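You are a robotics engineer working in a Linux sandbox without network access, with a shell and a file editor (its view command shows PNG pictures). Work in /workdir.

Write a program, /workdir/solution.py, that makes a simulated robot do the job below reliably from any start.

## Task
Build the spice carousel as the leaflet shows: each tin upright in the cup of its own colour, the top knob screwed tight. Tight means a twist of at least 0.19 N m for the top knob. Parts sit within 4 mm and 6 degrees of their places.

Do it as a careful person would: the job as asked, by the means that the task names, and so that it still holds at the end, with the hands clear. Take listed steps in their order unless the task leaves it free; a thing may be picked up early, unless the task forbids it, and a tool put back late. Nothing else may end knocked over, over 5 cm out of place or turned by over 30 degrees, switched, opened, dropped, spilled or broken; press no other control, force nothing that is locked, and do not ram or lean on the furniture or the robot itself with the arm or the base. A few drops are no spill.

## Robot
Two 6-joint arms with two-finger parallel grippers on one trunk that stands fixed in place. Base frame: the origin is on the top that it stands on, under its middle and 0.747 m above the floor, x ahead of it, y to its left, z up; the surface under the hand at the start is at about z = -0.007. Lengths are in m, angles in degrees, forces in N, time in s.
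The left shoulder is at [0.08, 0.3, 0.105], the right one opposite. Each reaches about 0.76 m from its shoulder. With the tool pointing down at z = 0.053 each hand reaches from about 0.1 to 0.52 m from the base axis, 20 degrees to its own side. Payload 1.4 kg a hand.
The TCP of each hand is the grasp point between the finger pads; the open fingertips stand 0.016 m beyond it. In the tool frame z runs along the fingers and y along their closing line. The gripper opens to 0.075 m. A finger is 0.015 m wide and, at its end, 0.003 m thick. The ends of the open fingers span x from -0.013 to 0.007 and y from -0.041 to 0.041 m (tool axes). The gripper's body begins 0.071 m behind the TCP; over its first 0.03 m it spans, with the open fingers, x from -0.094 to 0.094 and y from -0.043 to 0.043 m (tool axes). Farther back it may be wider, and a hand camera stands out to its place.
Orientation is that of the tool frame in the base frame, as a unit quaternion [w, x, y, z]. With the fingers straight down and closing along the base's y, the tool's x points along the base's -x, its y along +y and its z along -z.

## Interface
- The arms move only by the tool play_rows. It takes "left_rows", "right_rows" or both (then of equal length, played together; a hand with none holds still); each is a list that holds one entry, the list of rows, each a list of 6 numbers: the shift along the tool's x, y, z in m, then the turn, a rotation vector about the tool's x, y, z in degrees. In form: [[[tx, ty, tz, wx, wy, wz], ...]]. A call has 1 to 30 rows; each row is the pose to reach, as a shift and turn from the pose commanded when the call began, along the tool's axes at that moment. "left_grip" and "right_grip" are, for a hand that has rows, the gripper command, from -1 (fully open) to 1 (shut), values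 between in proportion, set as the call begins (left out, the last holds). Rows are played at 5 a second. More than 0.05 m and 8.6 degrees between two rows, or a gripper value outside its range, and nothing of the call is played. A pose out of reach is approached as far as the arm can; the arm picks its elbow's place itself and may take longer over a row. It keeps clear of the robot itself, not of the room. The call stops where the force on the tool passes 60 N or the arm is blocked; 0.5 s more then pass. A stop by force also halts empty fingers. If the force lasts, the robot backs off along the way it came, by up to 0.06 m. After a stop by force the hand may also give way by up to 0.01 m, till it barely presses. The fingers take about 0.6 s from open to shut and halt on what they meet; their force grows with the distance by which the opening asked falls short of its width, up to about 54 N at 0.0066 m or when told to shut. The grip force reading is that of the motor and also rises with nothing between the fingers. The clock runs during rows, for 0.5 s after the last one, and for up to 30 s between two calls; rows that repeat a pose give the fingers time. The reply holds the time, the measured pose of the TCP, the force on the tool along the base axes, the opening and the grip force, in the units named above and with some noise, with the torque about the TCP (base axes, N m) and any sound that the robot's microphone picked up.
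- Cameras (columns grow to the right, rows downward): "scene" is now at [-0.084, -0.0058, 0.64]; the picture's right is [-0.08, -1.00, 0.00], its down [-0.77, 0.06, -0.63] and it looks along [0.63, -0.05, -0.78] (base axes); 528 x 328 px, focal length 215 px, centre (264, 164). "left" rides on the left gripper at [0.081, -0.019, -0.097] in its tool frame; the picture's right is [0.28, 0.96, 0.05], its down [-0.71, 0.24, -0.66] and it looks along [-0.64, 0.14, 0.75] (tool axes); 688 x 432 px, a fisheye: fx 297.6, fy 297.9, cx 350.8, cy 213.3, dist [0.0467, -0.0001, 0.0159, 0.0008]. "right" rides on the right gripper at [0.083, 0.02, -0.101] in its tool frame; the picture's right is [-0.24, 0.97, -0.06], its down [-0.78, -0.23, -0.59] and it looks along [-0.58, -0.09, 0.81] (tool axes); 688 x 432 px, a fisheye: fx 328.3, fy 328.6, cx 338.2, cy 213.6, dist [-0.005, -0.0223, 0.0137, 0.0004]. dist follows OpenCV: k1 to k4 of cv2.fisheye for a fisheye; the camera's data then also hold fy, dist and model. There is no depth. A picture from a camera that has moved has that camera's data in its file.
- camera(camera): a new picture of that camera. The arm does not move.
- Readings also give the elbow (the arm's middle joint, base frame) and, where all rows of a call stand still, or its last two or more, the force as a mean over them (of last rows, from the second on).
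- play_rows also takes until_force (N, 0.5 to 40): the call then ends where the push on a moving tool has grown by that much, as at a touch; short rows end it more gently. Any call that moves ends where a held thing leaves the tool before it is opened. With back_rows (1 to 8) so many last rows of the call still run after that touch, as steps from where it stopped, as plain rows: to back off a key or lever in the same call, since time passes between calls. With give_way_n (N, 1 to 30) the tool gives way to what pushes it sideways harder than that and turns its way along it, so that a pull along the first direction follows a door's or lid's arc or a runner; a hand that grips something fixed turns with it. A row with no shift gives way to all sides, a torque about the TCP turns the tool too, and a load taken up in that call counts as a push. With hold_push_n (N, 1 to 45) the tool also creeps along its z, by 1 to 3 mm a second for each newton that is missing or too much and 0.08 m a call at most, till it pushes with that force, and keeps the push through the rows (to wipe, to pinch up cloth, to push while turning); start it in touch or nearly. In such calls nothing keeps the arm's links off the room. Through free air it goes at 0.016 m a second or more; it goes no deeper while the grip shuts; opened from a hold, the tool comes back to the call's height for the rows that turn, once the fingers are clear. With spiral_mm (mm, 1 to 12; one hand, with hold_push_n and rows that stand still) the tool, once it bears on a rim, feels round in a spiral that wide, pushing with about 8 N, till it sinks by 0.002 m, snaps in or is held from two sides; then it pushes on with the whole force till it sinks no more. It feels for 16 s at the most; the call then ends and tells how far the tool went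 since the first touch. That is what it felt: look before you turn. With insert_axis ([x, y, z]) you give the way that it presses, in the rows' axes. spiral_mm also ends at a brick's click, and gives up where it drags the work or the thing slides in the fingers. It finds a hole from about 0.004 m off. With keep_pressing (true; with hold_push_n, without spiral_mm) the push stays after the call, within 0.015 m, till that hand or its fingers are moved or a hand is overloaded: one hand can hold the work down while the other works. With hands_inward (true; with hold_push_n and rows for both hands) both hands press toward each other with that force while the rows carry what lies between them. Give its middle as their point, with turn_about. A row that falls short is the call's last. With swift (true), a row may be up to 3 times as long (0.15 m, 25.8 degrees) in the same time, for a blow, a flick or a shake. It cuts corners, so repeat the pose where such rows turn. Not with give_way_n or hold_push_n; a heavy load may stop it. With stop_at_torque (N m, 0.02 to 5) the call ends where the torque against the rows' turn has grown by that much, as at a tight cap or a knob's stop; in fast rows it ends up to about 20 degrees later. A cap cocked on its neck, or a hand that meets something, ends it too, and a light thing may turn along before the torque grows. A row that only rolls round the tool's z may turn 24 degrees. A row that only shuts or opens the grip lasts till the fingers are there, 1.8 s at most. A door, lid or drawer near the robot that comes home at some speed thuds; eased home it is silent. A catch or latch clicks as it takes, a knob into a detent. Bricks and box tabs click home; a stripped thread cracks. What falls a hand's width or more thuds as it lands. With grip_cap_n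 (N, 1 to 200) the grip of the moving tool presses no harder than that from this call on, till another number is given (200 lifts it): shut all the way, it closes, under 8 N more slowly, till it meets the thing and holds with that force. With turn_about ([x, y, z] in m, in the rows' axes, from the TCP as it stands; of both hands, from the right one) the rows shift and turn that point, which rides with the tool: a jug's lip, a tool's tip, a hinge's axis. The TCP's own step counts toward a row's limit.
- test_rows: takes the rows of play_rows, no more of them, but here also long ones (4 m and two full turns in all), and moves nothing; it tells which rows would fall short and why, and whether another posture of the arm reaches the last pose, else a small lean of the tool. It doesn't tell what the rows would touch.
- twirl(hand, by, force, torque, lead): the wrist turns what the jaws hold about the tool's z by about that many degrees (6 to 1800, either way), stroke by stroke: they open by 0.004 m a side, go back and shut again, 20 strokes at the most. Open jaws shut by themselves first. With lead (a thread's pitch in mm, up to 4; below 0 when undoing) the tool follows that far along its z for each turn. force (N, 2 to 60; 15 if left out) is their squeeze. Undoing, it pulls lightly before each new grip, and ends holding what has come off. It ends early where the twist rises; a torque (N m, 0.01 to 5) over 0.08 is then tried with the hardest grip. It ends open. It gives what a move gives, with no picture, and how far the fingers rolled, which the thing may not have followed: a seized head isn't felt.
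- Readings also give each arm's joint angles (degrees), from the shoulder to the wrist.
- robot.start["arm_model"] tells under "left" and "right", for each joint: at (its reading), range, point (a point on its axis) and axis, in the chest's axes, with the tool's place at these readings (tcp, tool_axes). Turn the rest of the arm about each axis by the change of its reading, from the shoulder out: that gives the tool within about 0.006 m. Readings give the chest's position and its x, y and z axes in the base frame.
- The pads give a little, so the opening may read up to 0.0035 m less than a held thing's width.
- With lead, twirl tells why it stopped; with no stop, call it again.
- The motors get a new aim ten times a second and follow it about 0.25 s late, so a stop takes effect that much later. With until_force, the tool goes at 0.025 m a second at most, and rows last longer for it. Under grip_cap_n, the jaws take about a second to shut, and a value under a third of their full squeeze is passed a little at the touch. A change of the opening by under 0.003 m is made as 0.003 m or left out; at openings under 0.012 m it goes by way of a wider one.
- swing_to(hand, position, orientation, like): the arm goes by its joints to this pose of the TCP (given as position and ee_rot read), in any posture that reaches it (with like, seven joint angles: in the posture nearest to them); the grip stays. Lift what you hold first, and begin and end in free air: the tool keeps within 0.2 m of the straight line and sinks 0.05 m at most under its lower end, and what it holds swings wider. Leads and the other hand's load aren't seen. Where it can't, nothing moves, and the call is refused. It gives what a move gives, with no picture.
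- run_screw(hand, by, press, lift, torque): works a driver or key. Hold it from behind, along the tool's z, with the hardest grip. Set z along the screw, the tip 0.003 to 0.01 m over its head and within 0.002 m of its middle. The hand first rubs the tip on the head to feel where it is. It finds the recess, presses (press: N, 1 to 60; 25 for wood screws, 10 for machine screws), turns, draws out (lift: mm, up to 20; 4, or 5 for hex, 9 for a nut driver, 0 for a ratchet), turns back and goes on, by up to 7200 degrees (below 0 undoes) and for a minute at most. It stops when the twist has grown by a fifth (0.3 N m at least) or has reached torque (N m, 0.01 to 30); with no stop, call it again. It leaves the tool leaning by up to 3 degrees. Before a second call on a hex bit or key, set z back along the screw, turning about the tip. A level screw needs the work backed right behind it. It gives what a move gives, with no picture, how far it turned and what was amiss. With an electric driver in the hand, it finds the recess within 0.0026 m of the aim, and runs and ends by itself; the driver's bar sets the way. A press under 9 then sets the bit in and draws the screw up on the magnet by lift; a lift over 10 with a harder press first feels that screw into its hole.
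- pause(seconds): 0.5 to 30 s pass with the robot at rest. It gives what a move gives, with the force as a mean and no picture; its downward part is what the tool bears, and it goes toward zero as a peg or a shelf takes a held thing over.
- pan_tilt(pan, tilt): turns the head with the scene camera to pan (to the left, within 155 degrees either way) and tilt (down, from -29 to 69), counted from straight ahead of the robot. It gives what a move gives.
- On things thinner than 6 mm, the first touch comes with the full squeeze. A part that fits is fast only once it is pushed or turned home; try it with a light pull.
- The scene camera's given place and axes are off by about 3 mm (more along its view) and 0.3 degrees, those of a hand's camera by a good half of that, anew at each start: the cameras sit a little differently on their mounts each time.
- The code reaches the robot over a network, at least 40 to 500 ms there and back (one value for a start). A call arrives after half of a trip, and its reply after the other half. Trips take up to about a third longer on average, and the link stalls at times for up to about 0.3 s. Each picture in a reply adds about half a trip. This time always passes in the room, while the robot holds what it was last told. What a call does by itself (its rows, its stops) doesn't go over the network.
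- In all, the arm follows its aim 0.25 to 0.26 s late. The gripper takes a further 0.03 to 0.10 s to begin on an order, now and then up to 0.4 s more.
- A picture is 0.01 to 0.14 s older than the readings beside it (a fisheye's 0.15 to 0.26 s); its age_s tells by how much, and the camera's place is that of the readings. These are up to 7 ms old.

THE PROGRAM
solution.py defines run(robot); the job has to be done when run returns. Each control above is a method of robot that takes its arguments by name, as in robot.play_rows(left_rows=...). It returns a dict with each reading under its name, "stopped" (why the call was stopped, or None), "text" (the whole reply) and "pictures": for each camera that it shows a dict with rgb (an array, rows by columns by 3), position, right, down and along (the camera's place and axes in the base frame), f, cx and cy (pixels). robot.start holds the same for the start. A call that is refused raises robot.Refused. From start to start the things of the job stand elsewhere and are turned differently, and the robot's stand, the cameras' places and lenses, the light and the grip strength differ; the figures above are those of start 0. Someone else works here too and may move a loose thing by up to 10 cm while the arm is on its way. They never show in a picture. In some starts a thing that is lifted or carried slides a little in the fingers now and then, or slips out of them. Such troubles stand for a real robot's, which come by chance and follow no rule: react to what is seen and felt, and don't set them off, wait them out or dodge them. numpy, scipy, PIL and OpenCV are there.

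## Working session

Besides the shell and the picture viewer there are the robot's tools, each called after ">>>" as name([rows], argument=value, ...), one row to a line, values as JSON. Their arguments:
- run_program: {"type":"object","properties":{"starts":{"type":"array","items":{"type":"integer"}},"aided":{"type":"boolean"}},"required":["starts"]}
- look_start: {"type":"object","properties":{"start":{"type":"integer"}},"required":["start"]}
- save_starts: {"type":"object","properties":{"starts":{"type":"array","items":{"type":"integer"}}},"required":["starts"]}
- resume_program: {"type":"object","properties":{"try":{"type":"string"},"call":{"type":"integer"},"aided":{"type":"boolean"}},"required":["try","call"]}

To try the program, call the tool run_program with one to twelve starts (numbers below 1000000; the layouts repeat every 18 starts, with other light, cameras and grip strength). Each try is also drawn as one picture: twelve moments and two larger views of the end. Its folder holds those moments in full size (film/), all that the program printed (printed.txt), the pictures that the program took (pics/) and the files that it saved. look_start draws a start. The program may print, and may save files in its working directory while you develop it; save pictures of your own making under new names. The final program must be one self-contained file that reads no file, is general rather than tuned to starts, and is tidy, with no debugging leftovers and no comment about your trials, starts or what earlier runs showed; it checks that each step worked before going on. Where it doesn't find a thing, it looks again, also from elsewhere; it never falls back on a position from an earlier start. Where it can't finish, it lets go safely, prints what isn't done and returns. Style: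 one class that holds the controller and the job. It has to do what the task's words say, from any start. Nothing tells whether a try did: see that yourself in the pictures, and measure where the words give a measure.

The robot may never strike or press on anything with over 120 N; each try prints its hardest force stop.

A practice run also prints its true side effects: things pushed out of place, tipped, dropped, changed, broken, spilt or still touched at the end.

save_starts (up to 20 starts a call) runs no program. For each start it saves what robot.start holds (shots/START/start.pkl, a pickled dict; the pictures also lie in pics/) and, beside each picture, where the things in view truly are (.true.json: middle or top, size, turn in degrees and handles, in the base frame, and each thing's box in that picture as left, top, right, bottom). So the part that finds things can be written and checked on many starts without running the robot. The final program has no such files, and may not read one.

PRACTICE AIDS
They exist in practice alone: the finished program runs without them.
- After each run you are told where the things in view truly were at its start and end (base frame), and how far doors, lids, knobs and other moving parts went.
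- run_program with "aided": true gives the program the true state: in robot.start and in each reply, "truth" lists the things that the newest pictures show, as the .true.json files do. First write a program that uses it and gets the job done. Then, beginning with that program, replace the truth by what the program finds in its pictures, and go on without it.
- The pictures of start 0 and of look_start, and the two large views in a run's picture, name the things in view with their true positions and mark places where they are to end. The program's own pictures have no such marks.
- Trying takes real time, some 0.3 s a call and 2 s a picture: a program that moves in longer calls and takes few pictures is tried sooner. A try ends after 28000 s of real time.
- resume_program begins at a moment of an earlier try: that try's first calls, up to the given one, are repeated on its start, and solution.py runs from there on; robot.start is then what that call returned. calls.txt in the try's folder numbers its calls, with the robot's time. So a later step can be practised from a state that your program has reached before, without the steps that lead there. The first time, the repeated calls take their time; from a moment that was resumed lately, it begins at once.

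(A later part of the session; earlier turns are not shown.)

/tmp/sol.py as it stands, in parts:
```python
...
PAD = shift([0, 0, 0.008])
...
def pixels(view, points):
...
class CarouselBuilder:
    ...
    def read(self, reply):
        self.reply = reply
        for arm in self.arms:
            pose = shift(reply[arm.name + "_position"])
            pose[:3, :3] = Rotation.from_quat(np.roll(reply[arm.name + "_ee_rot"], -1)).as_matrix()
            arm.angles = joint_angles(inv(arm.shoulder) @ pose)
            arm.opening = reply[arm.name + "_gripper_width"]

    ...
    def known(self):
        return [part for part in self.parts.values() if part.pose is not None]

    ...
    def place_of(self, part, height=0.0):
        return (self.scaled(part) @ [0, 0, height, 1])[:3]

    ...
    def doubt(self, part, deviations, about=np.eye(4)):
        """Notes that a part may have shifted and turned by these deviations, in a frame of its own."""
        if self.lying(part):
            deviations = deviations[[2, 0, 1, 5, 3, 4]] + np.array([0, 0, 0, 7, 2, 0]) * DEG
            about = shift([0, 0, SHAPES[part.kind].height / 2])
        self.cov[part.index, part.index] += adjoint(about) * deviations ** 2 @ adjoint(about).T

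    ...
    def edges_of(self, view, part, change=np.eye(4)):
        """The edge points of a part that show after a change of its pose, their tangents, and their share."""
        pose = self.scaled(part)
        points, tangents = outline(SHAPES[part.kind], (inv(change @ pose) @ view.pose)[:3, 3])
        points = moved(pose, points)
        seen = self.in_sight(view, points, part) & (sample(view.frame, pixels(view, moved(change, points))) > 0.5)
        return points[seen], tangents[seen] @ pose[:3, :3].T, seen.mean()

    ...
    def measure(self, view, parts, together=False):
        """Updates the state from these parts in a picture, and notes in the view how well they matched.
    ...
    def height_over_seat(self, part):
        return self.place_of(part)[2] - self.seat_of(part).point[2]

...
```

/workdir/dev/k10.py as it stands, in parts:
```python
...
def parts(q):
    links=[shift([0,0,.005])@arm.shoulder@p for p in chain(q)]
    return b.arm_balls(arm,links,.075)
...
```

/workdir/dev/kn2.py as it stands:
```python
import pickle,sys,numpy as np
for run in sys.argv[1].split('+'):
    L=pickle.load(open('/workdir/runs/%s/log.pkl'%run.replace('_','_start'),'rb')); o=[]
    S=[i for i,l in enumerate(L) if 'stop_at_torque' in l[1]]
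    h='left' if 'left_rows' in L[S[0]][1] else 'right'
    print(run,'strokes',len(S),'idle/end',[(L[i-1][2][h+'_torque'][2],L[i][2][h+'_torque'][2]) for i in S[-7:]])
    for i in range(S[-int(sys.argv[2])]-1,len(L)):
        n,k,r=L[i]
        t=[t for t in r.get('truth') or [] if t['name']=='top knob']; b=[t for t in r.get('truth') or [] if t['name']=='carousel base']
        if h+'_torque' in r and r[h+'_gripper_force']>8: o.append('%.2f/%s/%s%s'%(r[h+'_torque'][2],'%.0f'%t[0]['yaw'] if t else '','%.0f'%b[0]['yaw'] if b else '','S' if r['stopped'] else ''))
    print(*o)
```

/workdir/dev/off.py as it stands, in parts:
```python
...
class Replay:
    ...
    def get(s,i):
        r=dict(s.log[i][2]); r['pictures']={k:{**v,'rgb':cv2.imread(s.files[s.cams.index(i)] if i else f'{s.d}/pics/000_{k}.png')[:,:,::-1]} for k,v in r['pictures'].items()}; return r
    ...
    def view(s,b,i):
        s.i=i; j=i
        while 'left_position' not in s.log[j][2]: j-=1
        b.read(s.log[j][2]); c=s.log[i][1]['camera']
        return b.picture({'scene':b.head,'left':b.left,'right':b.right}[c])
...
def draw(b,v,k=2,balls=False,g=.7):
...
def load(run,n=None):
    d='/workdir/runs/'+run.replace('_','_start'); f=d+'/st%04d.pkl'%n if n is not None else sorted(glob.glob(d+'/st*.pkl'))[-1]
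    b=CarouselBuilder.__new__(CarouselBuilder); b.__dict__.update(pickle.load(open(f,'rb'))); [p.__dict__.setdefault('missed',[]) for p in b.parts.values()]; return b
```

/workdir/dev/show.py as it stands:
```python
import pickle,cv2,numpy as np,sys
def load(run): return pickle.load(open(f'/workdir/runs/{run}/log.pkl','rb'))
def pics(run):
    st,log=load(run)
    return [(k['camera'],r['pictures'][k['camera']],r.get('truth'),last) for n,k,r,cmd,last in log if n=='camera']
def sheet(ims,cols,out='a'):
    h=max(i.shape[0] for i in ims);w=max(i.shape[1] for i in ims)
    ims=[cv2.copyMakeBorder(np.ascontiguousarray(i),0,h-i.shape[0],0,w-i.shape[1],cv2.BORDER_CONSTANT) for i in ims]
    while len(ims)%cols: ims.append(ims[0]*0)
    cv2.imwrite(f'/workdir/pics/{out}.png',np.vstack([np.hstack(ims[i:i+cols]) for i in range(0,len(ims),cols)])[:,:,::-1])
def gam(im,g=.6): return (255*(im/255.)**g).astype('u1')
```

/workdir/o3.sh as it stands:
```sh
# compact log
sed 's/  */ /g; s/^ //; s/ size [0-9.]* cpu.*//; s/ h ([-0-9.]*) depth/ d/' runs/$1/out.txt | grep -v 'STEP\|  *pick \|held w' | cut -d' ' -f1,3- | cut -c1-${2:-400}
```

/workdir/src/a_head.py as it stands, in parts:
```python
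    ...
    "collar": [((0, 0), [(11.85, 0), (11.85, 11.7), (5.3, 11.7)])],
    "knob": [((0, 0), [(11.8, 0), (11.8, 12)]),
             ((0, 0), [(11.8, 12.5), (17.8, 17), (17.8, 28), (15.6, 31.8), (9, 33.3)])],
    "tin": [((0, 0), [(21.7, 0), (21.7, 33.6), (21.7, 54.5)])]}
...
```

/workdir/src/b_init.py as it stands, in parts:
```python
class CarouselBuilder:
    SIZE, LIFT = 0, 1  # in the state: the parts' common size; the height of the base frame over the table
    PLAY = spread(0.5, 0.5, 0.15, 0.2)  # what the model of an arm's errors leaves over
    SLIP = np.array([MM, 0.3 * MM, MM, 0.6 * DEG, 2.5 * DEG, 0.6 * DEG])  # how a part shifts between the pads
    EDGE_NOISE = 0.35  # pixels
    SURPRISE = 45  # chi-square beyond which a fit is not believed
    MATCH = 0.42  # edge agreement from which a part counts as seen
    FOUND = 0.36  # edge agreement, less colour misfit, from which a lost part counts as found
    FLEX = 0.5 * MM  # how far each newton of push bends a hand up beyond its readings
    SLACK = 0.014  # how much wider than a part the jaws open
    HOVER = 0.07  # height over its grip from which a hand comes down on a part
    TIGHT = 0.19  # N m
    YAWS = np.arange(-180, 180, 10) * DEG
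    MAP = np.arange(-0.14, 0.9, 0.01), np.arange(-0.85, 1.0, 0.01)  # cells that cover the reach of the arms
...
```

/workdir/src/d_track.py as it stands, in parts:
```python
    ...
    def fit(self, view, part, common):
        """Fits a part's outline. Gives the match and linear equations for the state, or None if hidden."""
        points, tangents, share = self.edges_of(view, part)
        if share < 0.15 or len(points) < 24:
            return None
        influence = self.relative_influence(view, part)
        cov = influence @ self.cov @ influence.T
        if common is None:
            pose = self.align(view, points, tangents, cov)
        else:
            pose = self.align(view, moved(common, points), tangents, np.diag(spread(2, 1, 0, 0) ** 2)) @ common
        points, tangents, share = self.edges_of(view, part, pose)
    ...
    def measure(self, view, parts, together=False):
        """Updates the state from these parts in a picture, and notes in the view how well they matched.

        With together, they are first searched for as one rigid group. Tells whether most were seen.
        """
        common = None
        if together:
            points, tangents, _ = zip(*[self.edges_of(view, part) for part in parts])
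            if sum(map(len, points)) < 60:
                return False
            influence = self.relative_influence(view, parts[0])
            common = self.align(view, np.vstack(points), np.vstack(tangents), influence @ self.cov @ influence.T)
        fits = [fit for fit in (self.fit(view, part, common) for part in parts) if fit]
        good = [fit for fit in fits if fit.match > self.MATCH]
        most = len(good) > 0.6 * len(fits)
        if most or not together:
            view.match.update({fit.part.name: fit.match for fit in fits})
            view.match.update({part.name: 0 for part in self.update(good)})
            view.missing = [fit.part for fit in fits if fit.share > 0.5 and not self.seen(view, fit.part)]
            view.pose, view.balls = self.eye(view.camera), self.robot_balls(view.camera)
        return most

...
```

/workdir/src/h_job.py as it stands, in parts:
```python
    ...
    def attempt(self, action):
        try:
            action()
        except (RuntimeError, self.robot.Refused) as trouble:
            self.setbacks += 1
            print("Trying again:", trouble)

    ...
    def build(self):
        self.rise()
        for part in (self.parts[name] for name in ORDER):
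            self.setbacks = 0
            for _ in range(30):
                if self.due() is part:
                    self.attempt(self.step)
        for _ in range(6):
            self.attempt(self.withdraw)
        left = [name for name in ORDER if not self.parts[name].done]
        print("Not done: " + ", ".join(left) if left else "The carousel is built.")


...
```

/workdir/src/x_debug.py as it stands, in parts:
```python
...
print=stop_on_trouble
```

>>> run_program(starts=[100,101,102,103], aided=true)

```text
start 100: the program ran to its end; ended at 1395 s after 784 calls; force stops 0; side effects: none; picture: runs/037_start100/film.png
truly, at the start (base frame, m): carousel base middle [0.17, 0.018, 0.096], turned -122.0 degrees; ball race middle [0.51, -0.114, -0.002], turned 57.0 degrees; paprika tin middle [0.525, -0.416, 0.02], turned -88.0 degrees; turmeric tin middle [0.275, -0.515, 0.02], turned 124.0 degrees; oregano tin middle [0.133, -0.186, 0.02], turned 110.0 degrees; cinnamon tin middle [0.373, -0.327, 0.02], turned -178.0 degrees; poppy tin middle [0.402, -0.454, 0.02], turned -10.0 degrees; garlic tin middle [0.085, -0.563, 0.02], turned 149.0 degrees; large turntable middle [0.248, 0.304, 0.01], turned 85.0 degrees; cumin tin middle [0.287, -0.292, 0.02], turned -170.0 degrees; pepper tin middle [0.51, -0.197, 0.02], turned 40.0 degrees; ginger tin middle [0.457, -0.267, 0.02], turned -135.0 degrees; small turntable middle [0.448, 0.014, 0.021], turned -95.0 degrees; spacer column middle [0.28, -0.178, 0.021], turned 15.0 degrees; brass collar middle [0.337, -0.206, -0.002], turned -147.0 degrees; top knob middle [0.41, -0.138, 0.009], turned 148.0 degrees
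truly, at the end (base frame, m): carousel base middle [0.167, 0.019, 0.096], turned -125.0 degrees; turmeric tin middle [0.218, 0.075, 0.057], turned -117.0 degrees; oregano tin middle [0.143, 0.091, 0.057], turned 120.0 degrees; cinnamon tin middle [0.091, 0.035, 0.057], turned -118.0 degrees; poppy tin middle [0.116, -0.037, 0.057], turned 141.0 degrees; garlic tin middle [0.19, -0.053, 0.057], turned -101.0 degrees; large turntable middle [0.167, 0.019, 0.041], turned -42.0 degrees; cumin tin middle [0.213, -0.004, 0.151], turned -113.0 degrees; sumac tin middle [0.19, 0.064, 0.151], turned 115.0 degrees; pepper tin middle [0.12, 0.042, 0.151], turned 173.0 degrees; ginger tin middle [0.143, -0.028, 0.151], turned -75.0 degrees; small turntable middle [0.167, 0.019, 0.145], turned -72.0 degrees; brass collar middle [0.167, 0.019, 0.18], turned -157.0 degrees; top knob middle [0.167, 0.019, 0.206], turned 134.0 degrees

start 101: the program ran to its end; ended at 1464 s after 767 calls; force stops 0; side effects: none; picture: runs/037_start101/film.png
truly, at the start (base frame, m): carousel base middle [0.272, 0.117, 0.092], turned -94.0 degrees; ball race middle [0.513, 0.041, -0.003], turned 137.0 degrees; paprika tin middle [0.487, 0.138, 0.018], turned 178.0 degrees; turmeric tin middle [0.253, -0.167, 0.018], turned 160.0 degrees; oregano tin middle [0.477, -0.04, 0.018], turned 119.0 degrees; cinnamon tin middle [0.523, -0.165, 0.018], turned 169.0 degrees; poppy tin middle [0.4, -0.103, 0.018], turned 83.0 degrees; garlic tin middle [0.33, -0.057, 0.018], turned 162.0 degrees; large turntable middle [0.212, 0.493, 0.009], turned 17.0 degrees; cumin tin middle [0.153, -0.214, 0.018], turned 52.0 degrees; sumac tin middle [0.342, -0.404, 0.018], turned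 -30.0 degrees; pepper tin middle [0.423, 0.169, 0.018], turned 134.0 degrees; ginger tin middle [0.431, -0.184, 0.018], turned 126.0 degrees; small turntable middle [0.451, 0.345, 0.019], turned -90.0 degrees; spacer column middle [0.43, 0.002, 0.019], turned 100.0 degrees; brass collar middle [0.186, -0.049, -0.003], turned 176.0 degrees
truly, at the end (base frame, m): paprika tin middle [0.249, 0.046, 0.054], turned 148.0 degrees; cinnamon tin middle [0.288, 0.19, 0.054], turned -160.0 degrees; poppy tin middle [0.216, 0.171, 0.054], turned 93.0 degrees; garlic tin middle [0.197, 0.1, 0.054], turned -138.0 degrees; large turntable middle [0.269, 0.118, 0.038], turned -135.0 degrees; cumin tin middle [0.266, 0.068, 0.144], turned 23.0 degrees; sumac tin middle [0.319, 0.114, 0.144], turned 11.0 degrees; pepper tin middle [0.274, 0.169, 0.144], turned 135.0 degrees; ginger tin middle [0.22, 0.123, 0.144], turned 126.0 degrees; small turntable middle [0.269, 0.118, 0.139], turned -139.0 degrees; spacer column middle [0.269, 0.118, 0.084], turned 121.0 degrees; brass collar middle [0.269, 0.119, 0.173], turned -167.0 degrees; top knob middle [0.269, 0.118, 0.198], turned 121.0 degrees

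start 102: the program ran to its end; ended at 1542 s after 826 calls; force stops 0; side effects: none; picture: runs/037_start102/film.png
truly, at the start (base frame, m): carousel base middle [0.291, 0.127, 0.101], turned -102.0 degrees; ball race middle [0.393, -0.251, 0.004], turned -5.0 degrees; paprika tin middle [0.369, -0.028, 0.026], turned -94.0 degrees; turmeric tin middle [0.247, -0.344, 0.026], turned -15.0 degrees; oregano tin middle [0.434, -0.048, 0.026], turned 104.0 degrees; cinnamon tin middle [0.205, -0.188, 0.026], turned 16.0 degrees; poppy tin middle [0.42, 0.02, 0.026], turned -86.0 degrees; garlic tin middle [0.291, 0.313, 0.026], turned 152.0 degrees; large turntable middle [0.32, 0.542, 0.016], turned -108.0 degrees; cumin tin middle [0.459, 0.129, 0.026], turned 56.0 degrees; sumac tin middle [0.16, 0.17, 0.026], turned -54.0 degrees; pepper tin middle [0.199, -0.023, 0.026], turned -99.0 degrees; ginger tin middle [0.325, -0.167, 0.026], turned 18.0 degrees; small turntable middle [0.421, 0.326, 0.026], turned -78.0 degrees; spacer column middle [0.386, -0.188, 0.026], turned 160.0 degrees; brass collar middle [0.278, 0.012, 0.004], turned 174.0 degrees
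truly, at the end (base frame, m): paprika tin middle [0.219, 0.104, 0.062], turned -173.0 degrees; turmeric tin middle [0.274, 0.053, 0.062], turned 27.0 degrees; poppy tin middle [0.307, 0.2, 0.062], turned -64.0 degrees; garlic tin middle [0.235, 0.177, 0.062], turned -178.0 degrees; large turntable middle [0.29, 0.126, 0.047], turned 168.0 degrees; cumin tin middle [0.296, 0.076, 0.155], turned 66.0 degrees; sumac tin middle [0.342, 0.133, 0.155], turned -24.0 degrees; pepper tin middle [0.286, 0.178, 0.155], turned -89.0 degrees; ginger tin middle [0.239, 0.121, 0.155], turned 68.0 degrees; small turntable middle [0.291, 0.127, 0.15], turned -129.0 degrees; brass collar middle [0.291, 0.126, 0.184], turned 177.0 degrees; top knob middle [0.291, 0.127, 0.21], turned -36.0 degrees

start 103: the program ran to its end; ended at 1537 s after 812 calls; force stops 0; side effects: none; picture: runs/037_start103/film.png
truly, at the start (base frame, m): carousel base middle [0.336, 0.189, 0.089], turned -111.0 degrees; ball race middle [0.219, 0.283, 0.0], turned 0.0 degrees; paprika tin middle [0.153, -0.266, 0.02], turned 151.0 degrees; turmeric tin middle [0.351, -0.1, 0.02], turned 97.0 degrees; oregano tin middle [0.44, -0.034, 0.02], turned 84.0 degrees; cinnamon tin middle [0.235, 0.387, 0.02], turned -7.0 degrees; poppy tin middle [0.27, 0.023, 0.02], turned 117.0 degrees; garlic tin middle [0.427, 0.032, 0.02], turned 58.0 degrees; large turntable middle [0.478, 0.529, 0.011], turned 70.0 degrees; cumin tin middle [0.358, 0.01, 0.02], turned -110.0 degrees; sumac tin middle [0.428, -0.115, 0.02], turned -167.0 degrees; pepper tin middle [0.492, 0.141, 0.02], turned 74.0 degrees; ginger tin middle [0.209, 0.144, 0.02], turned 36.0 degrees; small turntable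 middle [0.459, 0.319, 0.021], turned -106.0 degrees; spacer column middle [0.176, -0.023, 0.021], turned 30.0 degrees; brass collar middle [0.493, 0.22, 0.0], turned -65.0 degrees
truly, at the end (base frame, m): turmeric tin middle [0.321, 0.181, 0.054], turned 136.0 degrees; oregano tin middle [0.26, 0.15, 0.054], turned 125.0 degrees; cinnamon tin middle [0.255, 0.082, 0.054], turned -136.0 degrees; poppy tin middle [0.312, 0.043, 0.054], turned 118.0 degrees; large turntable middle [0.317, 0.112, 0.039], turned -4.0 degrees; cumin tin middle [0.296, 0.069, 0.139], turned -176.0 degrees; sumac tin middle [0.36, 0.092, 0.139], turned -149.0 degrees; pepper tin middle [0.337, 0.154, 0.139], turned 61.0 degrees; ginger tin middle [0.275, 0.132, 0.139], turned 51.0 degrees; small turntable middle [0.317, 0.112, 0.134], turned -160.0 degrees; brass collar middle [0.317, 0.111, 0.165], turned -107.0 degrees; top knob middle [0.317, 0.112, 0.189], turned -170.0 degrees
```

```bash
cd /workdir; grep -E "Trying|HEARD|built|Not done|Error|END" runs/037_start*/out.txt; for s in 100 101 102 103; do echo == $s; grep -A400 "insert .* knob" runs/037_start$s/out.txt | grep -v "creep\|   h \|spot" | cut -c1-700 | tail -12; done; python dev/kn2.py 037_100+037_101+037_102+037_103 1
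```

```text
runs/037_start100/out.txt:Trying again: the garlic is not where it was
runs/037_start100/out.txt:Trying again: stopped in row 7 (right hand): the held thing left the tool; the commanded pose is now the measured one
runs/037_start100/out.txt:Trying again: the sumac is not in the hand
runs/037_start100/out.txt:The carousel is built.
runs/037_start100/out.txt:END real 1670 sim 1395 cpu 45
runs/037_start101/out.txt:Trying again: the collar is not where it was
runs/037_start101/out.txt:The carousel is built.
runs/037_start101/out.txt:END real 1768 sim 1464 cpu 35
runs/037_start102/out.txt:The carousel is built.
runs/037_start102/out.txt:END real 1902 sim 1542 cpu 38
runs/037_start103/out.txt:Trying again: something has been moved
runs/037_start103/out.txt:Trying again: stopped in row 5 (left hand): the held thing left the tool; the commanded pose is now the measured one
runs/037_start103/out.txt:Trying again: the small turntable is not in the hand
runs/037_start103/out.txt:The carousel is built.
runs/037_start103/out.txt:END real 1981 sim 1537 cpu 38
== 100
 622 1078  insert right knob (168 22 219)(70 38 -0)
 626 1084   together right base True 0.35
 633 1097   together right base True 0.39
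!! STOP stopped in row 8 (right hand): the torque grew by the amount asked; the commanded pose is now the measured one
0.01 0.02 -0.01 0.02 0.04 -0.02 0.03 -0.02 0.18 0.13 0.16 0.19 0.13 0.19 0.15 0.15 0.17 0.13 0.38 0.43  774 1376 STEP knob size 1.012 cpu 44
 774 1376  review knob
 774 1376  inspect right (168 21 195)
 778 1379   base E(0.3 1.9 1.4)t0 size 1.012
 778 1379  inspect right (168 21 194)
 782 1384   base E(0.4 1.8 1.4)t0 size 1.012
The carousel is built.
END real 1670 sim 1395 cpu 45
== 101
 583 1065   together left base True 0.41
 594 1084   together left base True 0.41
 600 1097   together left base True 0.45
!! STOP stopped in row 15 (left hand): the torque grew by the amount asked; the commanded pose is now the measured one
0.03 -0.01 0.0 0.02 0.0 0.0 0.04 0.01 0.13 0.14 0.19 0.18 0.18 0.19 0.2 0.18 0.23 0.19 0.22 0.14 0.17 0.21 0.24 0.19 0.16 0.22 0.17 0.3 0.45  757 1443 STEP knob size 0.977 cpu 34
 757 1443  review knob
 757 1443  inspect left (266 118 189)
 761 1448   base E(-3.2 1.0 3.4)t0 size 0.977
 761 1448  inspect left (266 118 189)
 765 1453   base E(-3.3 0.9 3.4)t0 size 0.977
The carousel is built.
END real 1768 sim 1464 cpu 35
== 102
 809 1494   together left knob False 0.31
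 809 1494   together left knob False 0.31
 809 1494  inspect left (286 134 194)
 813 1499   base E(-4.1 7.1 -1.1)t0 size 1.006
 813 1499  inspect right (286 134 194)
 820 1523   base  size 1.006
 820 1523   together right knob False 0.41
 820 1523   together right knob False 0.41
 820 1523  inspect right (286 134 194)
 824 1529   base  size 1.006
The carousel is built.
END real 1902 sim 1542 cpu 38
== 103
 657 1222   together left base True 0.39
 664 1236   together left base True 0.32
 670 1249   together left base True 0.40
!! STOP stopped in row 8 (left hand): the torque grew by the amount asked; the commanded pose is now the measured one
0.01 -0.03 -0.01 0.02 -0.02 0.01 0.02 0.03 0.15 0.1 0.18 0.17 0.12 0.14 0.15 0.18 0.18 0.13 0.11 0.2 0.3 0.33 0.43  802 1518 STEP knob size 0.921 cpu 37
 802 1518  review knob
 802 1518  inspect left (316 112 178)
 806 1521   base E(-1.9 -0.3 2.4)t0 size 0.921
 806 1521  inspect left (315 112 177)
 810 1526   base E(-1.9 -0.4 2.4)t0 size 0.921
The carousel is built.
END real 1981 sim 1537 cpu 38
037_100 strokes 18 idle/end [(-0.01, 0.03), (-0.01, 0.04), (0.0, 0.04), (-0.02, 0.01), (-0.01, 0.01), (0.03, 0.08), (-0.03, -0.11)]
-0.03/-178/-125 -0.11/143/-125S 0.05/143/-125 -0.02/143/-125 0.18/143/-125 0.13/142/-125 0.16/141/-125 0.19/140/-125 0.13/140/-125 0.19/139/-125 0.15/138/-125 0.15/137/-125 0.17/136/-125 0.13/135/-125 0.38/134/-125 0.43/134/-125 0.45/134/-125
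037_101 strokes 20 idle/end [(-0.03, 0.05), (-0.04, 0.03), (0.03, 0.02), (0.0, 0.04), (-0.02, 0.06), (-0.01, 0.04), (-0.03, -0.17)]
-0.03/-141/-94 -0.17/135/-94S -0.06/135/-94 0.15/134/-94 0.13/134/-94 0.14/133/-94 0.19/131/-94 0.18/131/-94 0.18/131/-94 0.19/130/-94 0.20/129/-94 0.18/129/-94 0.23/128/-94 0.19/127/-94 0.22/126/-94 0.14/126/-94 0.17/125/-94 0.21/125/-94 0.24/124/-94 0.19/123/-94 0.16/123/-94 0.22/122/-94 0.17/121/-94 0.30/120/-94 0.45/120/-94 0.41/120/-94
037_102 strokes 25 idle/end [(-0.02, 0.04), (-0.02, 0.01), (-0.07, 0.07), (-0.01, 0.06), (0.05, 0.0), (-0.07, 0.02), (-0.01, -0.14)]
-0.01/54/-102 -0.14/-20/-102S -0.01/-20/-102 -0.07/-20/-102 -0.04/-20/-102 0.19/-20/-102 0.16/-21/-102 0.14/-21/-102 0.16/-23/-102 0.21/-24/-102 0.18/-24/-102 0.20/-25/-102 0.15/-26/-102 0.21/-27/-102 0.22/-27/-102 0.21/-28/-102 0.17/-29/-102 0.21/-29/-102 0.24/-30/-102 0.21/-30/-102 0.24/-31/-102 0.17/-32/-102 0.22/-32/-102 0.22/-32/-102 0.21/-33/-102 0.23/-33/-102 0.18/-34/-102 0.23/-34/-102 0.27/-35/-102 0.22/-36/-102 0.26/-36/-102 0.35/-36/-102 0.33/-37/-102 0.37/-37/-102 0.38/-37/-102 0.45/-37/-102 0.38/-37/-102
037_103 strokes 16 idle/end [(-0.05, 0.03), (-0.03, 0.03), (-0.01, 0.03), (0.0, 0.03), (-0.01, 0.03), (0.01, 0.01), (0.01, -0.13)]
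0.01/-122/-111 -0.13/-159/-111S -0.01/-159/-111 0.07/-159/-111 0.15/-160/-111 0.10/-161/-111 0.18/-162/-111 0.17/-163/-111 0.12/-164/-111 0.14/-165/-111 0.15/-166/-111 0.18/-167/-111 0.18/-167/-111 0.13/-168/-111 0.11/-169/-111 0.20/-170/-111 0.30/-170/-111 0.33/-170/-111 0.43/-170/-111 0.30/-170/-111
```

```bash
cd /workdir && grep -A400 "insert .* collar" runs/037_start102/out.txt | cut -c1-220 | grep -v "creep" | tail -90
```

```text
 564 1030  insert left collar (288 133 192)(-40 34 -0)
 568 1036   spot collar 0.84 #120 E(-3.5 7.6 -1.2)t0 (0 0 12)(-0 35 0)
 574 1044    h (19.3) depth (7.4) lag (0.3 0.1 1.6) F [0.0, 0.7, 0.4] (291 128 202)t1 (291 127 101)t0
 575 1045    h (15.3) depth (11.4) lag (0.1 -0.1 6.6) F [0.0, -0.4, 2.9] (291 128 199)t1 (291 127 101)t0
 575 1045    wiggle 3
 576 1051    h (1.9) depth (24.8) lag (-0.7 -0.7 -6.4) F [1.2, -1.7, 0.2] (290 127 185)t1 (291 127 101)t0
 576 1051    wiggle 3
 577 1057    h (-0.0) depth (26.7) lag (-0.3 -1.3 4.5) F [0.1, 0.4, 5.3] (291 127 184)t0 (291 127 101)t0
 577 1057    wiggle 3
 578 1062    h (0.0) depth (26.7) lag (-0.0 -1.4 4.5) F [0.1, 0.1, 3.3] (291 127 184)t0 (291 127 101)t0
 579 1064    h (0.4) depth (26.3) lag (0.1 -1.5 0.9) F [-0.1, 1.2, -0.2] (291 127 184)t0 (291 127 101)t0
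 582 1066   spot collar 0.86 #121 E(-3.6 6.7 -1.3)t0 off(-0.1 -0.0 0.7)0.6
 583 1068 STEP knob size 1.006 cpu 31
 583 1068  pick left knob (92 -93 25)(-110 38 0)
 588 1076   spot knob 0.71 #123 E(-1.2 6.5 -1.3)t0 
 594 1085   held w (-0.5) lag (-1.2 0.9 -7.0)
 594 1085 STEP knob size 1.006 cpu 31
 594 1085  insert left knob (287 133 217)(-40 38 -0)
 598 1092   spot knob 0.52 #126 E(-3.4 7.4 -1.9)t0 (-0 0 24)(-0 38 0)
 598 1092   together left base True 0.36
 604 1100    h (8.7) depth (3.3) lag (-0.2 -0.8 5.7) F [-1.3, 0.1, 2.7] (291 127 218)t0 (291 127 101)t0
 605 1106    h (8.7) depth (3.4) lag (-0.2 -0.8 5.6) F [-0.2, -0.6, 2.9] (291 127 218)t0 (291 127 101)t0
 607 1110    h (5.8) depth (6.3) lag (-0.1 -0.7 4.7) F [0.2, -0.3, 0.4] (291 127 218)t0 (291 127 101)t0
!! STOP stopped in row 14 (left hand): the torque grew by the amount asked; the commanded pose is now the measured one
-0.02 0.01 0.05 -0.06 0.01 0.02 0.0 0.04 0.19 0.16 0.14 0.16 0.21 0.18 0.2 0.15 0.21 0.22 0.21 0.17 0.21 0.24 0.21 0.24 0.17 0.22 0.22 0.21 0.23 0.18 0.23 0.27 0.22 0.26 0.35 0.33 0.37 0.38 0.45  801 1485 STEP knob size 
 801 1485  review knob
 801 1485  inspect left (286 134 195)
 805 1489   base E(-4.1 7.1 -1.1)t0 size 1.006
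 805 1489   together left knob False 0.40
 805 1489   spot knob 0.40 #154 E(-4.6 7.0 -2.3)t0 off(-0.5 -0.1 0.3)0.1
 805 1489   together left knob False 0.40
 805 1489  inspect left (286 134 194)
 809 1494   base E(-4.2 7.0 -1.1)t0 size 1.006
 809 1494   together left knob False 0.31
 809 1494   spot knob 0.31 #156 E(-4.7 7.0 -2.3)t0 off(-0.5 -0.1 0.3)0.1
 809 1494   together left knob False 0.31
 809 1494  inspect left (286 134 194)
 813 1499   base E(-4.1 7.1 -1.1)t0 size 1.006
 813 1499   spot knob 0.48 #158 E(-3.9 6.7 -2.4)t0 off(-0.5 -0.1 0.1)2.7
 813 1499  inspect right (286 134 194)
 820 1523   base  size 1.006
 820 1523   together right knob False 0.41
 820 1523   spot knob 0.41 #160 E(-3.9 6.7 -2.4)t0 off(-0.5 -0.1 0.2)2.8
 820 1523   together right knob False 0.41
 820 1523  inspect right (286 134 194)
 824 1529   base  size 1.006
 824 1529   spot knob 0.55 #162 E(-4.0 6.6 -2.3)t0 off(-0.5 -0.1 0.3)1.8
The carousel is built.
END real 1902 sim 1542 cpu 38
```

View /workdir/runs/037_start102/film.png

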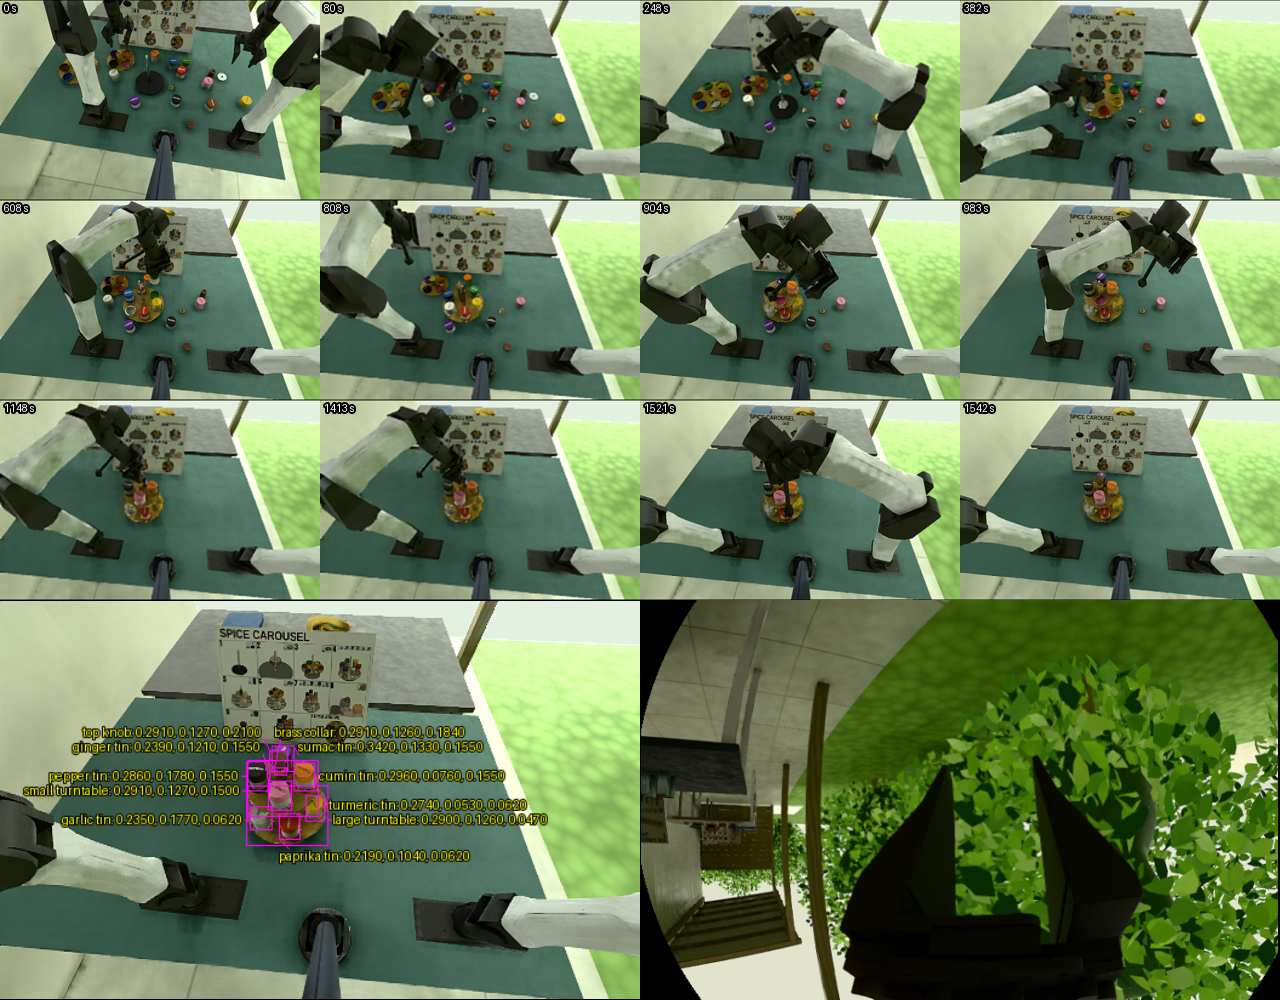

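```bash
cd /workdir && cat dev/v.py; cat dev/off.py; ls runs/037_start102/pics | tail -30; for r in runs/03[67]_start*; do echo $r $(grep -A100 "review knob" $r/out.txt | grep "spot knob" | awk '{print $5}' | tr '\n' ' '); done
```

```text
# v.py run n1 n2 ... : sheet of the n-th camera pictures (optional crop x0,y0,x1,y1,scale)
import sys,glob,cv2
from show import *
a=sys.argv[2:]; crop=[float(x) for x in a.pop().split(',')] if ',' in a[-1] else None
ims=[]
for run in sys.argv[1].split('+'):
  F=sorted([f for f in glob.glob('/workdir/runs/%s/pics/*.png'%run.replace('_','_start')) if '/000_' not in f],key=lambda f:int(f.split('/')[-1].split('_')[0]))
  for n in a:
    im=gam(cv2.imread(F[int(n)-(int(n)>0)])[:,:,::-1],.7)
    if crop: im=cv2.resize(im[int(crop[1]):int(crop[3]),int(crop[0]):int(crop[2])],None,fx=crop[4],fy=crop[4],interpolation=cv2.INTER_CUBIC if crop[4]>1 else cv2.INTER_AREA)
    ims.append(im)
sheet(ims,max(1,min(len(ims),1400//ims[0].shape[1])))
import sys,pickle,cv2,glob,time,numpy as np
sys.path.insert(0,'/workdir/dev')
from show import sheet,gam
np.set_printoptions(suppress=True,linewidth=200,precision=3)
SRC=''.join(open(f).read() for f in sorted(glob.glob('/workdir/src/[a-w]_*.py')))
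import os;open('/tmp/sol%d'%os.getpid(),'w').write(SRC);os.rename('/tmp/sol%d'%os.getpid(),'/tmp/sol.py');sys.path.insert(0,'/tmp');sys.dont_write_bytecode=True
import sol as S
from sol import *
class Replay:
    Refused=KeyError
    def __init__(s,run):
        s.d='/workdir/runs/'+run; s.log=pickle.load(open(s.d+'/log.pkl','rb')); s.i=0
        s.cams=[i for i,l in enumerate(s.log) if l[0]=='camera']; s.files=sorted(glob.glob(s.d+'/pics/*.png'),key=lambda f:int(f.split('/')[-1].split('_')[0]))[-len(s.cams):]; s.start=s.get(0) if os.path.exists(s.d+'/pics/000_left.png') else None
    def get(s,i):
        r=dict(s.log[i][2]); r['pictures']={k:{**v,'rgb':cv2.imread(s.files[s.cams.index(i)] if i else f'{s.d}/pics/000_{k}.png')[:,:,::-1]} for k,v in r['pictures'].items()}; return r
    def camera(s,camera): return s.get(s.i)
    def view(s,b,i):
        s.i=i; j=i
        while 'left_position' not in s.log[j][2]: j-=1
        b.read(s.log[j][2]); c=s.log[i][1]['camera']
        return b.picture({'scene':b.head,'left':b.left,'right':b.right}[c])
    def truth(s,upto=10**9):
        T={}
        for l in s.log[::-1]+s.log[:upto+1]:
            for t in l[2].get('truth') or []: T[short(t['name'])]=t
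        T.pop('leaflet',0); return T
def short(n): return {'carousel base':'base','spacer column':'spacer','brass collar':'collar','top knob':'knob'}.get(n,n.replace(' tin',''))
def draw(b,v,k=2,balls=False,g=.7):
    im=cv2.resize(gam(v.rgb,g),None,fx=k,fy=k,interpolation=cv2.INTER_CUBIC)
    for p in b.known():
        P=b.edges_of(v,p)[0]; m=v.match.get(p.name)
        for u in pixels(v,P): cv2.circle(im,tuple((((u+.5)*k-.5)*16).astype(int).tolist()),16,(255,255,0) if m is None else (0,255,255) if m>b.MATCH else (255,0,0),-1,cv2.LINE_AA,4)
    if balls:
        for B in v.balls:
            d=norm(B[:3]-v.pose[:3,3])
            if d>B[3]*1.5: cv2.circle(im,tuple((pixels(v,B[:3])*k).clip(-9999,9999).astype(int).tolist()),int(k*B[3]/d*v.picture['f']),(255,0,255))
    return im
def load(run,n=None):
    d='/workdir/runs/'+run.replace('_','_start'); f=d+'/st%04d.pkl'%n if n is not None else sorted(glob.glob(d+'/st*.pkl'))[-1]
    b=CarouselBuilder.__new__(CarouselBuilder); b.__dict__.update(pickle.load(open(f,'rb'))); [p.__dict__.setdefault('missed',[]) for p in b.parts.values()]; return b
779_left.json
779_left.png
785_left.json
785_left.png
792_left.json
792_left.png
799_left.json
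799_left.png
845_left.json
845_left.png
849_scene.json
849_scene.png
851_left.json
851_left.png
853_scene.json
853_scene.png
855_left.json
855_left.png
857_scene.json
857_scene.png
859_left.json
859_left.png
864_scene.json
864_scene.png
866_right.json
866_right.png
868_scene.json
868_scene.png
870_right.json
870_right.png
runs/036_start55 0.56 0.64
runs/036_start56 0.62 0.44
runs/036_start57 0.51 0.49
runs/036_start59 0.49 0.44
runs/036_start61 0.45 0.54
runs/036_start63 0.40 0.27 0.28 0.47 0.45
runs/036_start69 0.64 0.68
runs/036_start71 0.49 0.57
runs/037_start100 0.59 0.44
runs/037_start101 0.53 0.44
runs/037_start102 0.40 0.31 0.48 0.41 0.55
runs/037_start103 0.61 0.54
```

```bash
cd /workdir/dev && cat > kv.py <<'E'
from off import *
ims=[]
for run in sys.argv[1].split('+'):
    R=Replay(run.replace('_','_start')); b=load(run); b.robot=R
    n=int(sorted(glob.glob(R.d+'/st*.pkl'))[-1][-8:-4])
    for i in [i for i in R.cams if i>n and R.log[i][1]['camera']!='scene'][:int(sys.argv[2])]:
        v=R.view(b,i); b.measure(v,b.known()); k=b.parts['knob']; u=pixels(v,b.place_of(k,.016)).astype(int); K=3; r=55
        a=draw(b,v,K,g=.55)[(u[1]-r)*K:(u[1]+r)*K,(u[0]-r)*K:(u[0]+r)*K]
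        c=cv2.resize(gam(v.rgb,.55),None,fx=K,fy=K,interpolation=cv2.INTER_CUBIC)[(u[1]-r)*K:(u[1]+r)*K,(u[0]-r)*K:(u[0]+r)*K]
        ims+=[c,a]; print(run,i,v.match.get('knob'),v.match.get('collar'))
sheet(ims,4)
E
OMP_NUM_THREADS=1 python kv.py 037_102+036_63 3
```

```text
037_102 805 0.40707260103254506 None
037_102 809 0.2949606514167303 None
037_102 813 0.4526738384246291 None
036_63 833 0.3490465447072348 0.394868338238517
036_63 837 0.27106846700346243 None
036_63 841 0.28522227593532634 0.33395358133542313
```

View /workdir/pics/a.png

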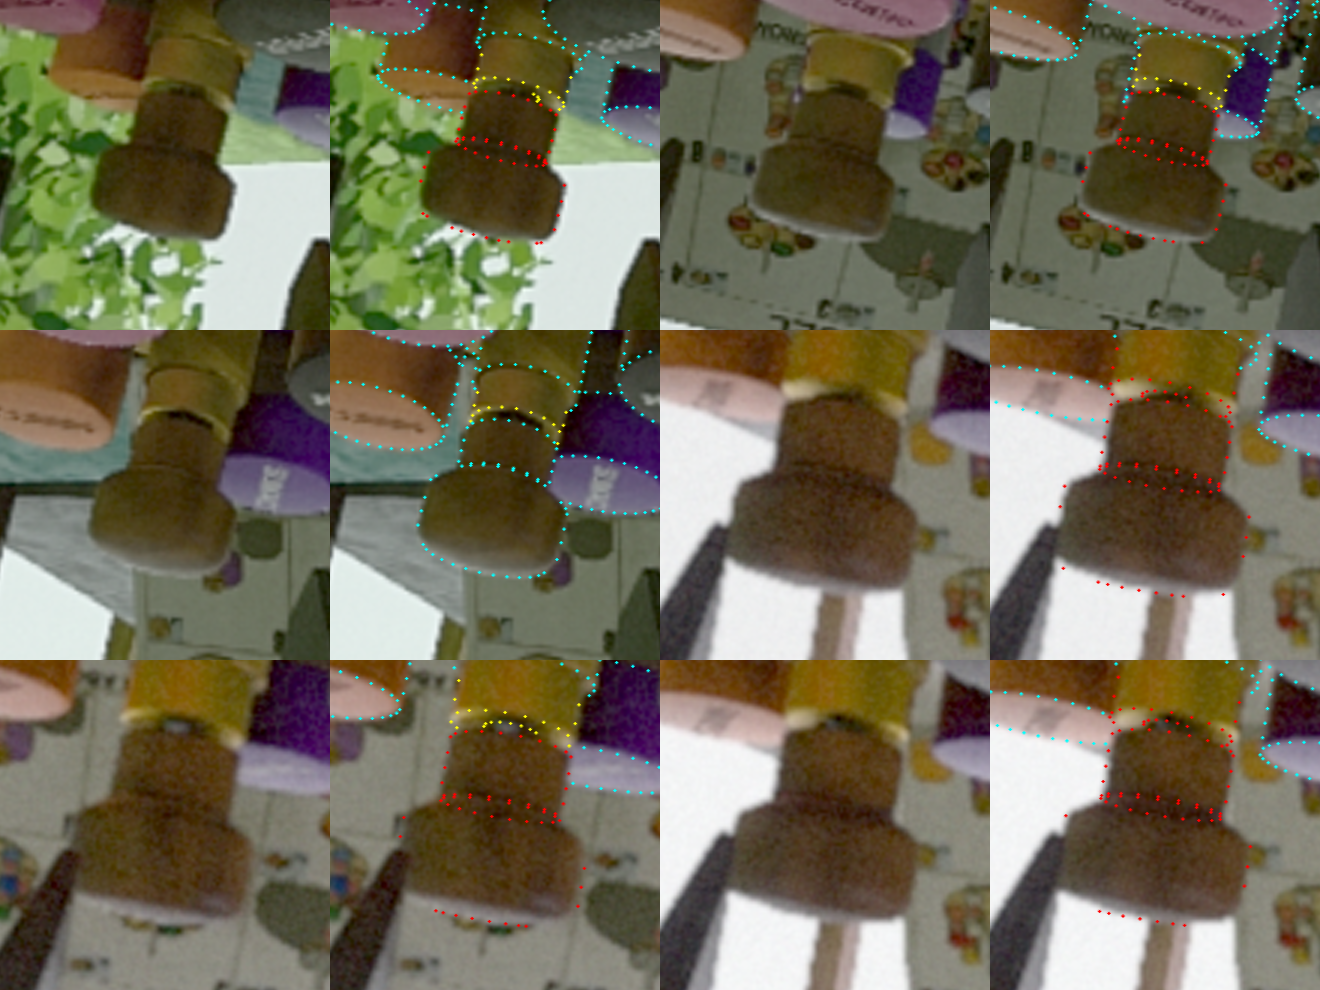

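```bash
cd /workdir/dev && cat > kv2.py <<'E'
from off import *
for run in sys.argv[1].split('+'):
    R=Replay(run.replace('_','_start')); b=load(run); b.robot=R; o=[]
    n=int(sorted(glob.glob(R.d+'/st*.pkl'))[-1][-8:-4]); H=[i for i in R.cams if R.log[i][1]['camera']!='scene']
    for i in [i for i in H if i<=n][-3:]+[i for i in H if i>n]:
        v=R.view(b,i); b.measure(v,b.known()); k=b.parts['knob']; e=b.edges_of(v,k)
        o.append('%s%.2f/%d/%.1f'%('*'*(i<=n),v.match.get('knob',-1),len(e[0]),b.height_over_seat(k)*1000))
    print(run,*o)
E
R=037_100+037_101+037_102+037_103+036_63+036_59+036_56+036_57; OMP_NUM_THREADS=1 python kv2.py $R
cd /workdir && python - <<'E'
p='src/a_head.py'; s=open(p).read()
a='''    "knob": [((0, 0), [(11.8, 0), (11.8, 12)]),
             ((0, 0), [(11.8, 12.5), (17.8, 17), (17.8, 28), (15.6, 31.8), (9, 33.3)])],'''
b='''    "knob": [((0, 0), [(11.8, 0), (11.8, 18)]),
             ((0, 0), [(10, 11.2), (17.8, 17), (17.8, 28), (15.6, 31.8), (9, 33.3)])],'''
assert a in s; open(p,'w').write(s.replace(a,b))
E
cd dev; echo; OMP_NUM_THREADS=1 python kv2.py $R
```

```text
037_100 *0.64/51/0.4 *0.62/53/0.3 *0.63/52/0.3 0.57/55/0.3 0.42/54/0.3
037_101 *0.65/53/0.9 *0.66/54/0.8 *0.65/52/0.7 0.54/57/0.7 0.44/56/0.7
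037_102 *0.64/51/1.4 *0.66/52/1.3 *0.68/53/1.3 0.41/60/1.3 0.30/60/1.3 0.45/54/1.2 0.45/54/1.2 0.53/55/1.0
037_103 *0.63/56/0.8 *0.61/55/0.7 *0.40/59/0.7 0.58/54/0.6 0.54/54/0.6
036_63 *0.54/52/0.7 *0.53/52/0.6 *0.50/50/0.7 0.34/56/0.7 0.31/55/0.7 0.29/53/0.7 0.38/48/0.7 0.42/55/0.7
036_59 *0.58/52/1.0 *0.55/52/0.9 *0.60/51/0.9 0.49/54/0.9 0.47/49/0.9
036_56 *0.66/54/0.9 *0.60/55/0.8 *0.55/52/0.8 0.60/57/0.8 0.49/55/0.7
036_57 *0.60/54/1.2 *0.61/53/1.2 *0.56/53/1.1 0.50/51/1.0 0.43/56/1.0

037_100 *0.69/37/0.4 *0.77/39/0.3 *0.76/38/0.3 0.71/40/0.3 0.51/41/0.3
037_101 *0.77/36/0.9 *0.72/37/0.9 *0.74/36/0.7 0.67/39/0.7 0.62/34/0.7
037_102 *0.60/39/1.4 *0.62/40/1.3 *0.66/40/1.3 0.68/36/1.1 0.50/35/1.1 0.52/42/1.1 0.00/36/1.1 0.69/37/1.0
037_103 *0.76/35/0.9 *0.78/37/0.7 *0.64/38/0.6 0.76/40/0.5 0.62/40/0.5
036_63 *0.61/36/0.7 *0.58/36/0.5 *0.55/38/0.7 0.66/34/0.6 0.53/33/0.6 0.62/31/0.6 0.63/34/0.7 0.65/35/0.7
036_59 *0.66/38/1.0 *0.64/38/0.9 *0.71/36/0.9 0.72/39/0.9 0.63/35/0.9
036_56 *0.80/35/0.9 *0.78/35/0.8 *0.65/32/0.8 0.75/39/0.7 0.65/39/0.7
036_57 *0.63/35/1.2 *0.73/35/1.1 *0.74/35/1.0 0.71/37/1.0 0.63/38/1.0
```

```bash
cd /workdir && grep -hE "together .* (collar|knob|ball race) " runs/03[2-7]_start*/out.txt | awk '{print $4,$5,$6,$7}' | sed 's/ [-0-9.]*$//' | sort | uniq -c; grep -B8 -A6 "collar is not where" runs/037_start101/out.txt | cut -c1-200; grep -h "spot knob" runs/03[67]_start*/out.txt | grep ")(" | awk '{print $5}' | tr '\n' ' '
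cat > dev/kv3.py <<'E'
from off import *
import re
for run in sys.argv[1].split('+'):
    R=Replay(run.replace('_','_start')); o=[]; txt=open(R.d+'/out.txt').read()
    for name in ('knob','collar'):
      for what in ('pick','insert'):
        n=int(re.findall(r'(\d+) +\d+  %s \w+ %s'%(what,name),txt)[-1]); b=load(run,n); b.robot=R; k=b.parts[name]; o.append('|'+what+name)
        for i in [i for i in R.cams if R.log[i][1]['camera']!='scene' and i>n][:1+(what=='pick')]:
            if what=='insert': b.doubt(k,b.SLIP,inv(k.pose)@PAD)
            v=R.view(b,i); b.measure(v,b.known()); e=b.edges_of(v,k); o.append('%.2f/%d'%(v.match.get(name,-1),len(e[0])))
    print(run,*o)
E
cd dev; OMP_NUM_THREADS=1 python kv3.py 037_100+037_101+037_102+037_103+036_63+036_59+036_56+036_57
```

```text
      2 left ball race False
      1 left collar False
     10 left knob False
      1 right ball race False
      1 right collar False
      2 right knob False
      1 scene collar False
 518  945    h (1.1) depth (10.3) lag (-0.4 0.5 3.3) F [0.7, 3.3, 1.7] (220 123 145)t0 (269 118 92)t0
 521  948   spot ginger 0.89 #107 E(-3.9 0.1 3.9)t0 off(-0.8 0.3 0.3)0.9
 522  949 STEP collar size 0.977 cpu 27
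 522  949  pick right collar (184 -48 12)(60 34 0)
 527  956   spot collar 0.88 #109 E(-2.2 1.1 4.0)t0 
 529  959   together right collar False -0.00
 529  959   spot collar -0.00 #110 E(63.8 -65.9 4.1)t0 
 529  959  forget collar (184 -48 0)
Trying again: the collar is not where it was
 529  959 STEP collar size 0.977 cpu 28
 538  979 STEP collar size 0.977 cpu 28
 538  979  pick left collar (119 19 12)(-80 34 0)
 544  996   spot collar 0.91 #115 E(-1.2 1.0 4.1)t0 
 550 1005   held w (-1.1) lag (-0.1 3.5 -6.4)
 550 1005 STEP collar size 0.977 cpu 29
0.72 0.44 0.62 0.55 0.63 0.54 0.55 0.56 0.54 0.59 0.51 0.66 0.51 0.67 0.65 0.65 0.70 0.62 0.52 0.43 0.50 0.58 037_100 |pickknob 0.79/44 0.89/42 |insertknob 0.79/37 |pickcollar 0.89/48 0.90/48 |insertcollar 0.74/46
037_101 |pickknob 0.85/35 0.80/42 |insertknob 0.73/37 |pickcollar 0.91/48 0.88/48 |insertcollar 0.88/47
037_102 |pickknob 0.71/44 0.76/46 |insertknob 0.57/36 |pickcollar 0.87/48 0.81/48 |insertcollar 0.85/44
037_103 |pickknob 0.76/45 0.86/41 |insertknob 0.73/33 |pickcollar 0.82/48 0.84/48 |insertcollar 0.66/20
036_63 |pickknob 0.67/39 0.72/42 |insertknob 0.65/37 |pickcollar 0.88/48 0.88/48 |insertcollar 0.84/44
036_59 |pickknob 0.76/43 0.79/44 |insertknob 0.68/33 |pickcollar 0.85/48 0.83/49 |insertcollar 0.83/48
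036_56 |pickknob 0.83/43 0.88/44 |insertknob 0.66/34 |pickcollar 0.90/48 0.94/48 |insertcollar 0.84/44
036_57 |pickknob 0.75/38 0.76/44 |insertknob 0.56/38 |pickcollar 0.92/48 0.94/48 |insertcollar 0.60/46
```

```bash
cd /workdir && python - <<'E'
def sub(p,a,b):
    p='src/'+p; s=open(p).read(); assert s.count(a)==1,(p,a,s.count(a)); open(p,'w').write(s.replace(a,b))
sub('d_track.py','if sum(map(len, points)) < 60:','if sum(map(len, points)) < self.FEWEST:')
sub('d_track.py','if share < 0.15 or len(points) < 24:','if share < 0.15 or len(points) < self.FEWEST:')
sub('b_init.py','    SURPRISE = 45','    FEWEST = 24  # edge points that a fit needs\n    SURPRISE = 45')
sub('h_job.py','''        print("Not done: " + ", ".join(left) if left else "The carousel is built.")
''','''        if left:
            print("Not done:", ", ".join(left))
        else:
            print("The carousel is built. The knob was tightened with %.2f N m." % max(self.twists))
''')
sub('h_job.py','except (RuntimeError, self.robot.Refused) as trouble:','except (RuntimeError, ValueError, self.robot.Refused) as trouble:')
E
cat src/[a-w]_*.py > solution.py; python -m py_compile solution.py; wc -l solution.py; awk 'length>120' solution.py | wc -l; tail -5 runs/037_start102/calls.txt | cut -c1-300
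python - <<'E'
import ast,re,collections
src=open('/workdir/solution.py').read(); t=ast.parse(src)
names=collections.Counter(re.findall(r'[A-Za-z_]\w*',src))
for n in ast.walk(t):
    if isinstance(n,ast.FunctionDef):
        if names[n.name]<2: print('unused fn',n.name)
        st={x.id for x in ast.walk(n) if isinstance(x,ast.Name) and isinstance(x.ctx,ast.Store)}|{a.arg for a in n.args.args}
        ld={x.id for x in ast.walk(n) if isinstance(x,ast.Name) and isinstance(x.ctx,ast.Load)}
        if st-ld-{'_'}: print(n.name,'unused',st-ld-{'_'})
for k,v in names.items():
    if k.isupper() and v<2 and len(k)>1: print('const',k)
E
```

```text
1706 solution.py
5
822 1527.3 s camera
823 1529.2 s play_rows
824 1529.3 s camera
825 1535.6 s play_rows
826 1541.7 s play_rows
unused fn run
unused fn __init__
align unused {'at'}
off_table unused {'self'}
aim_for unused {'self'}
const INTER_LINEAR
```

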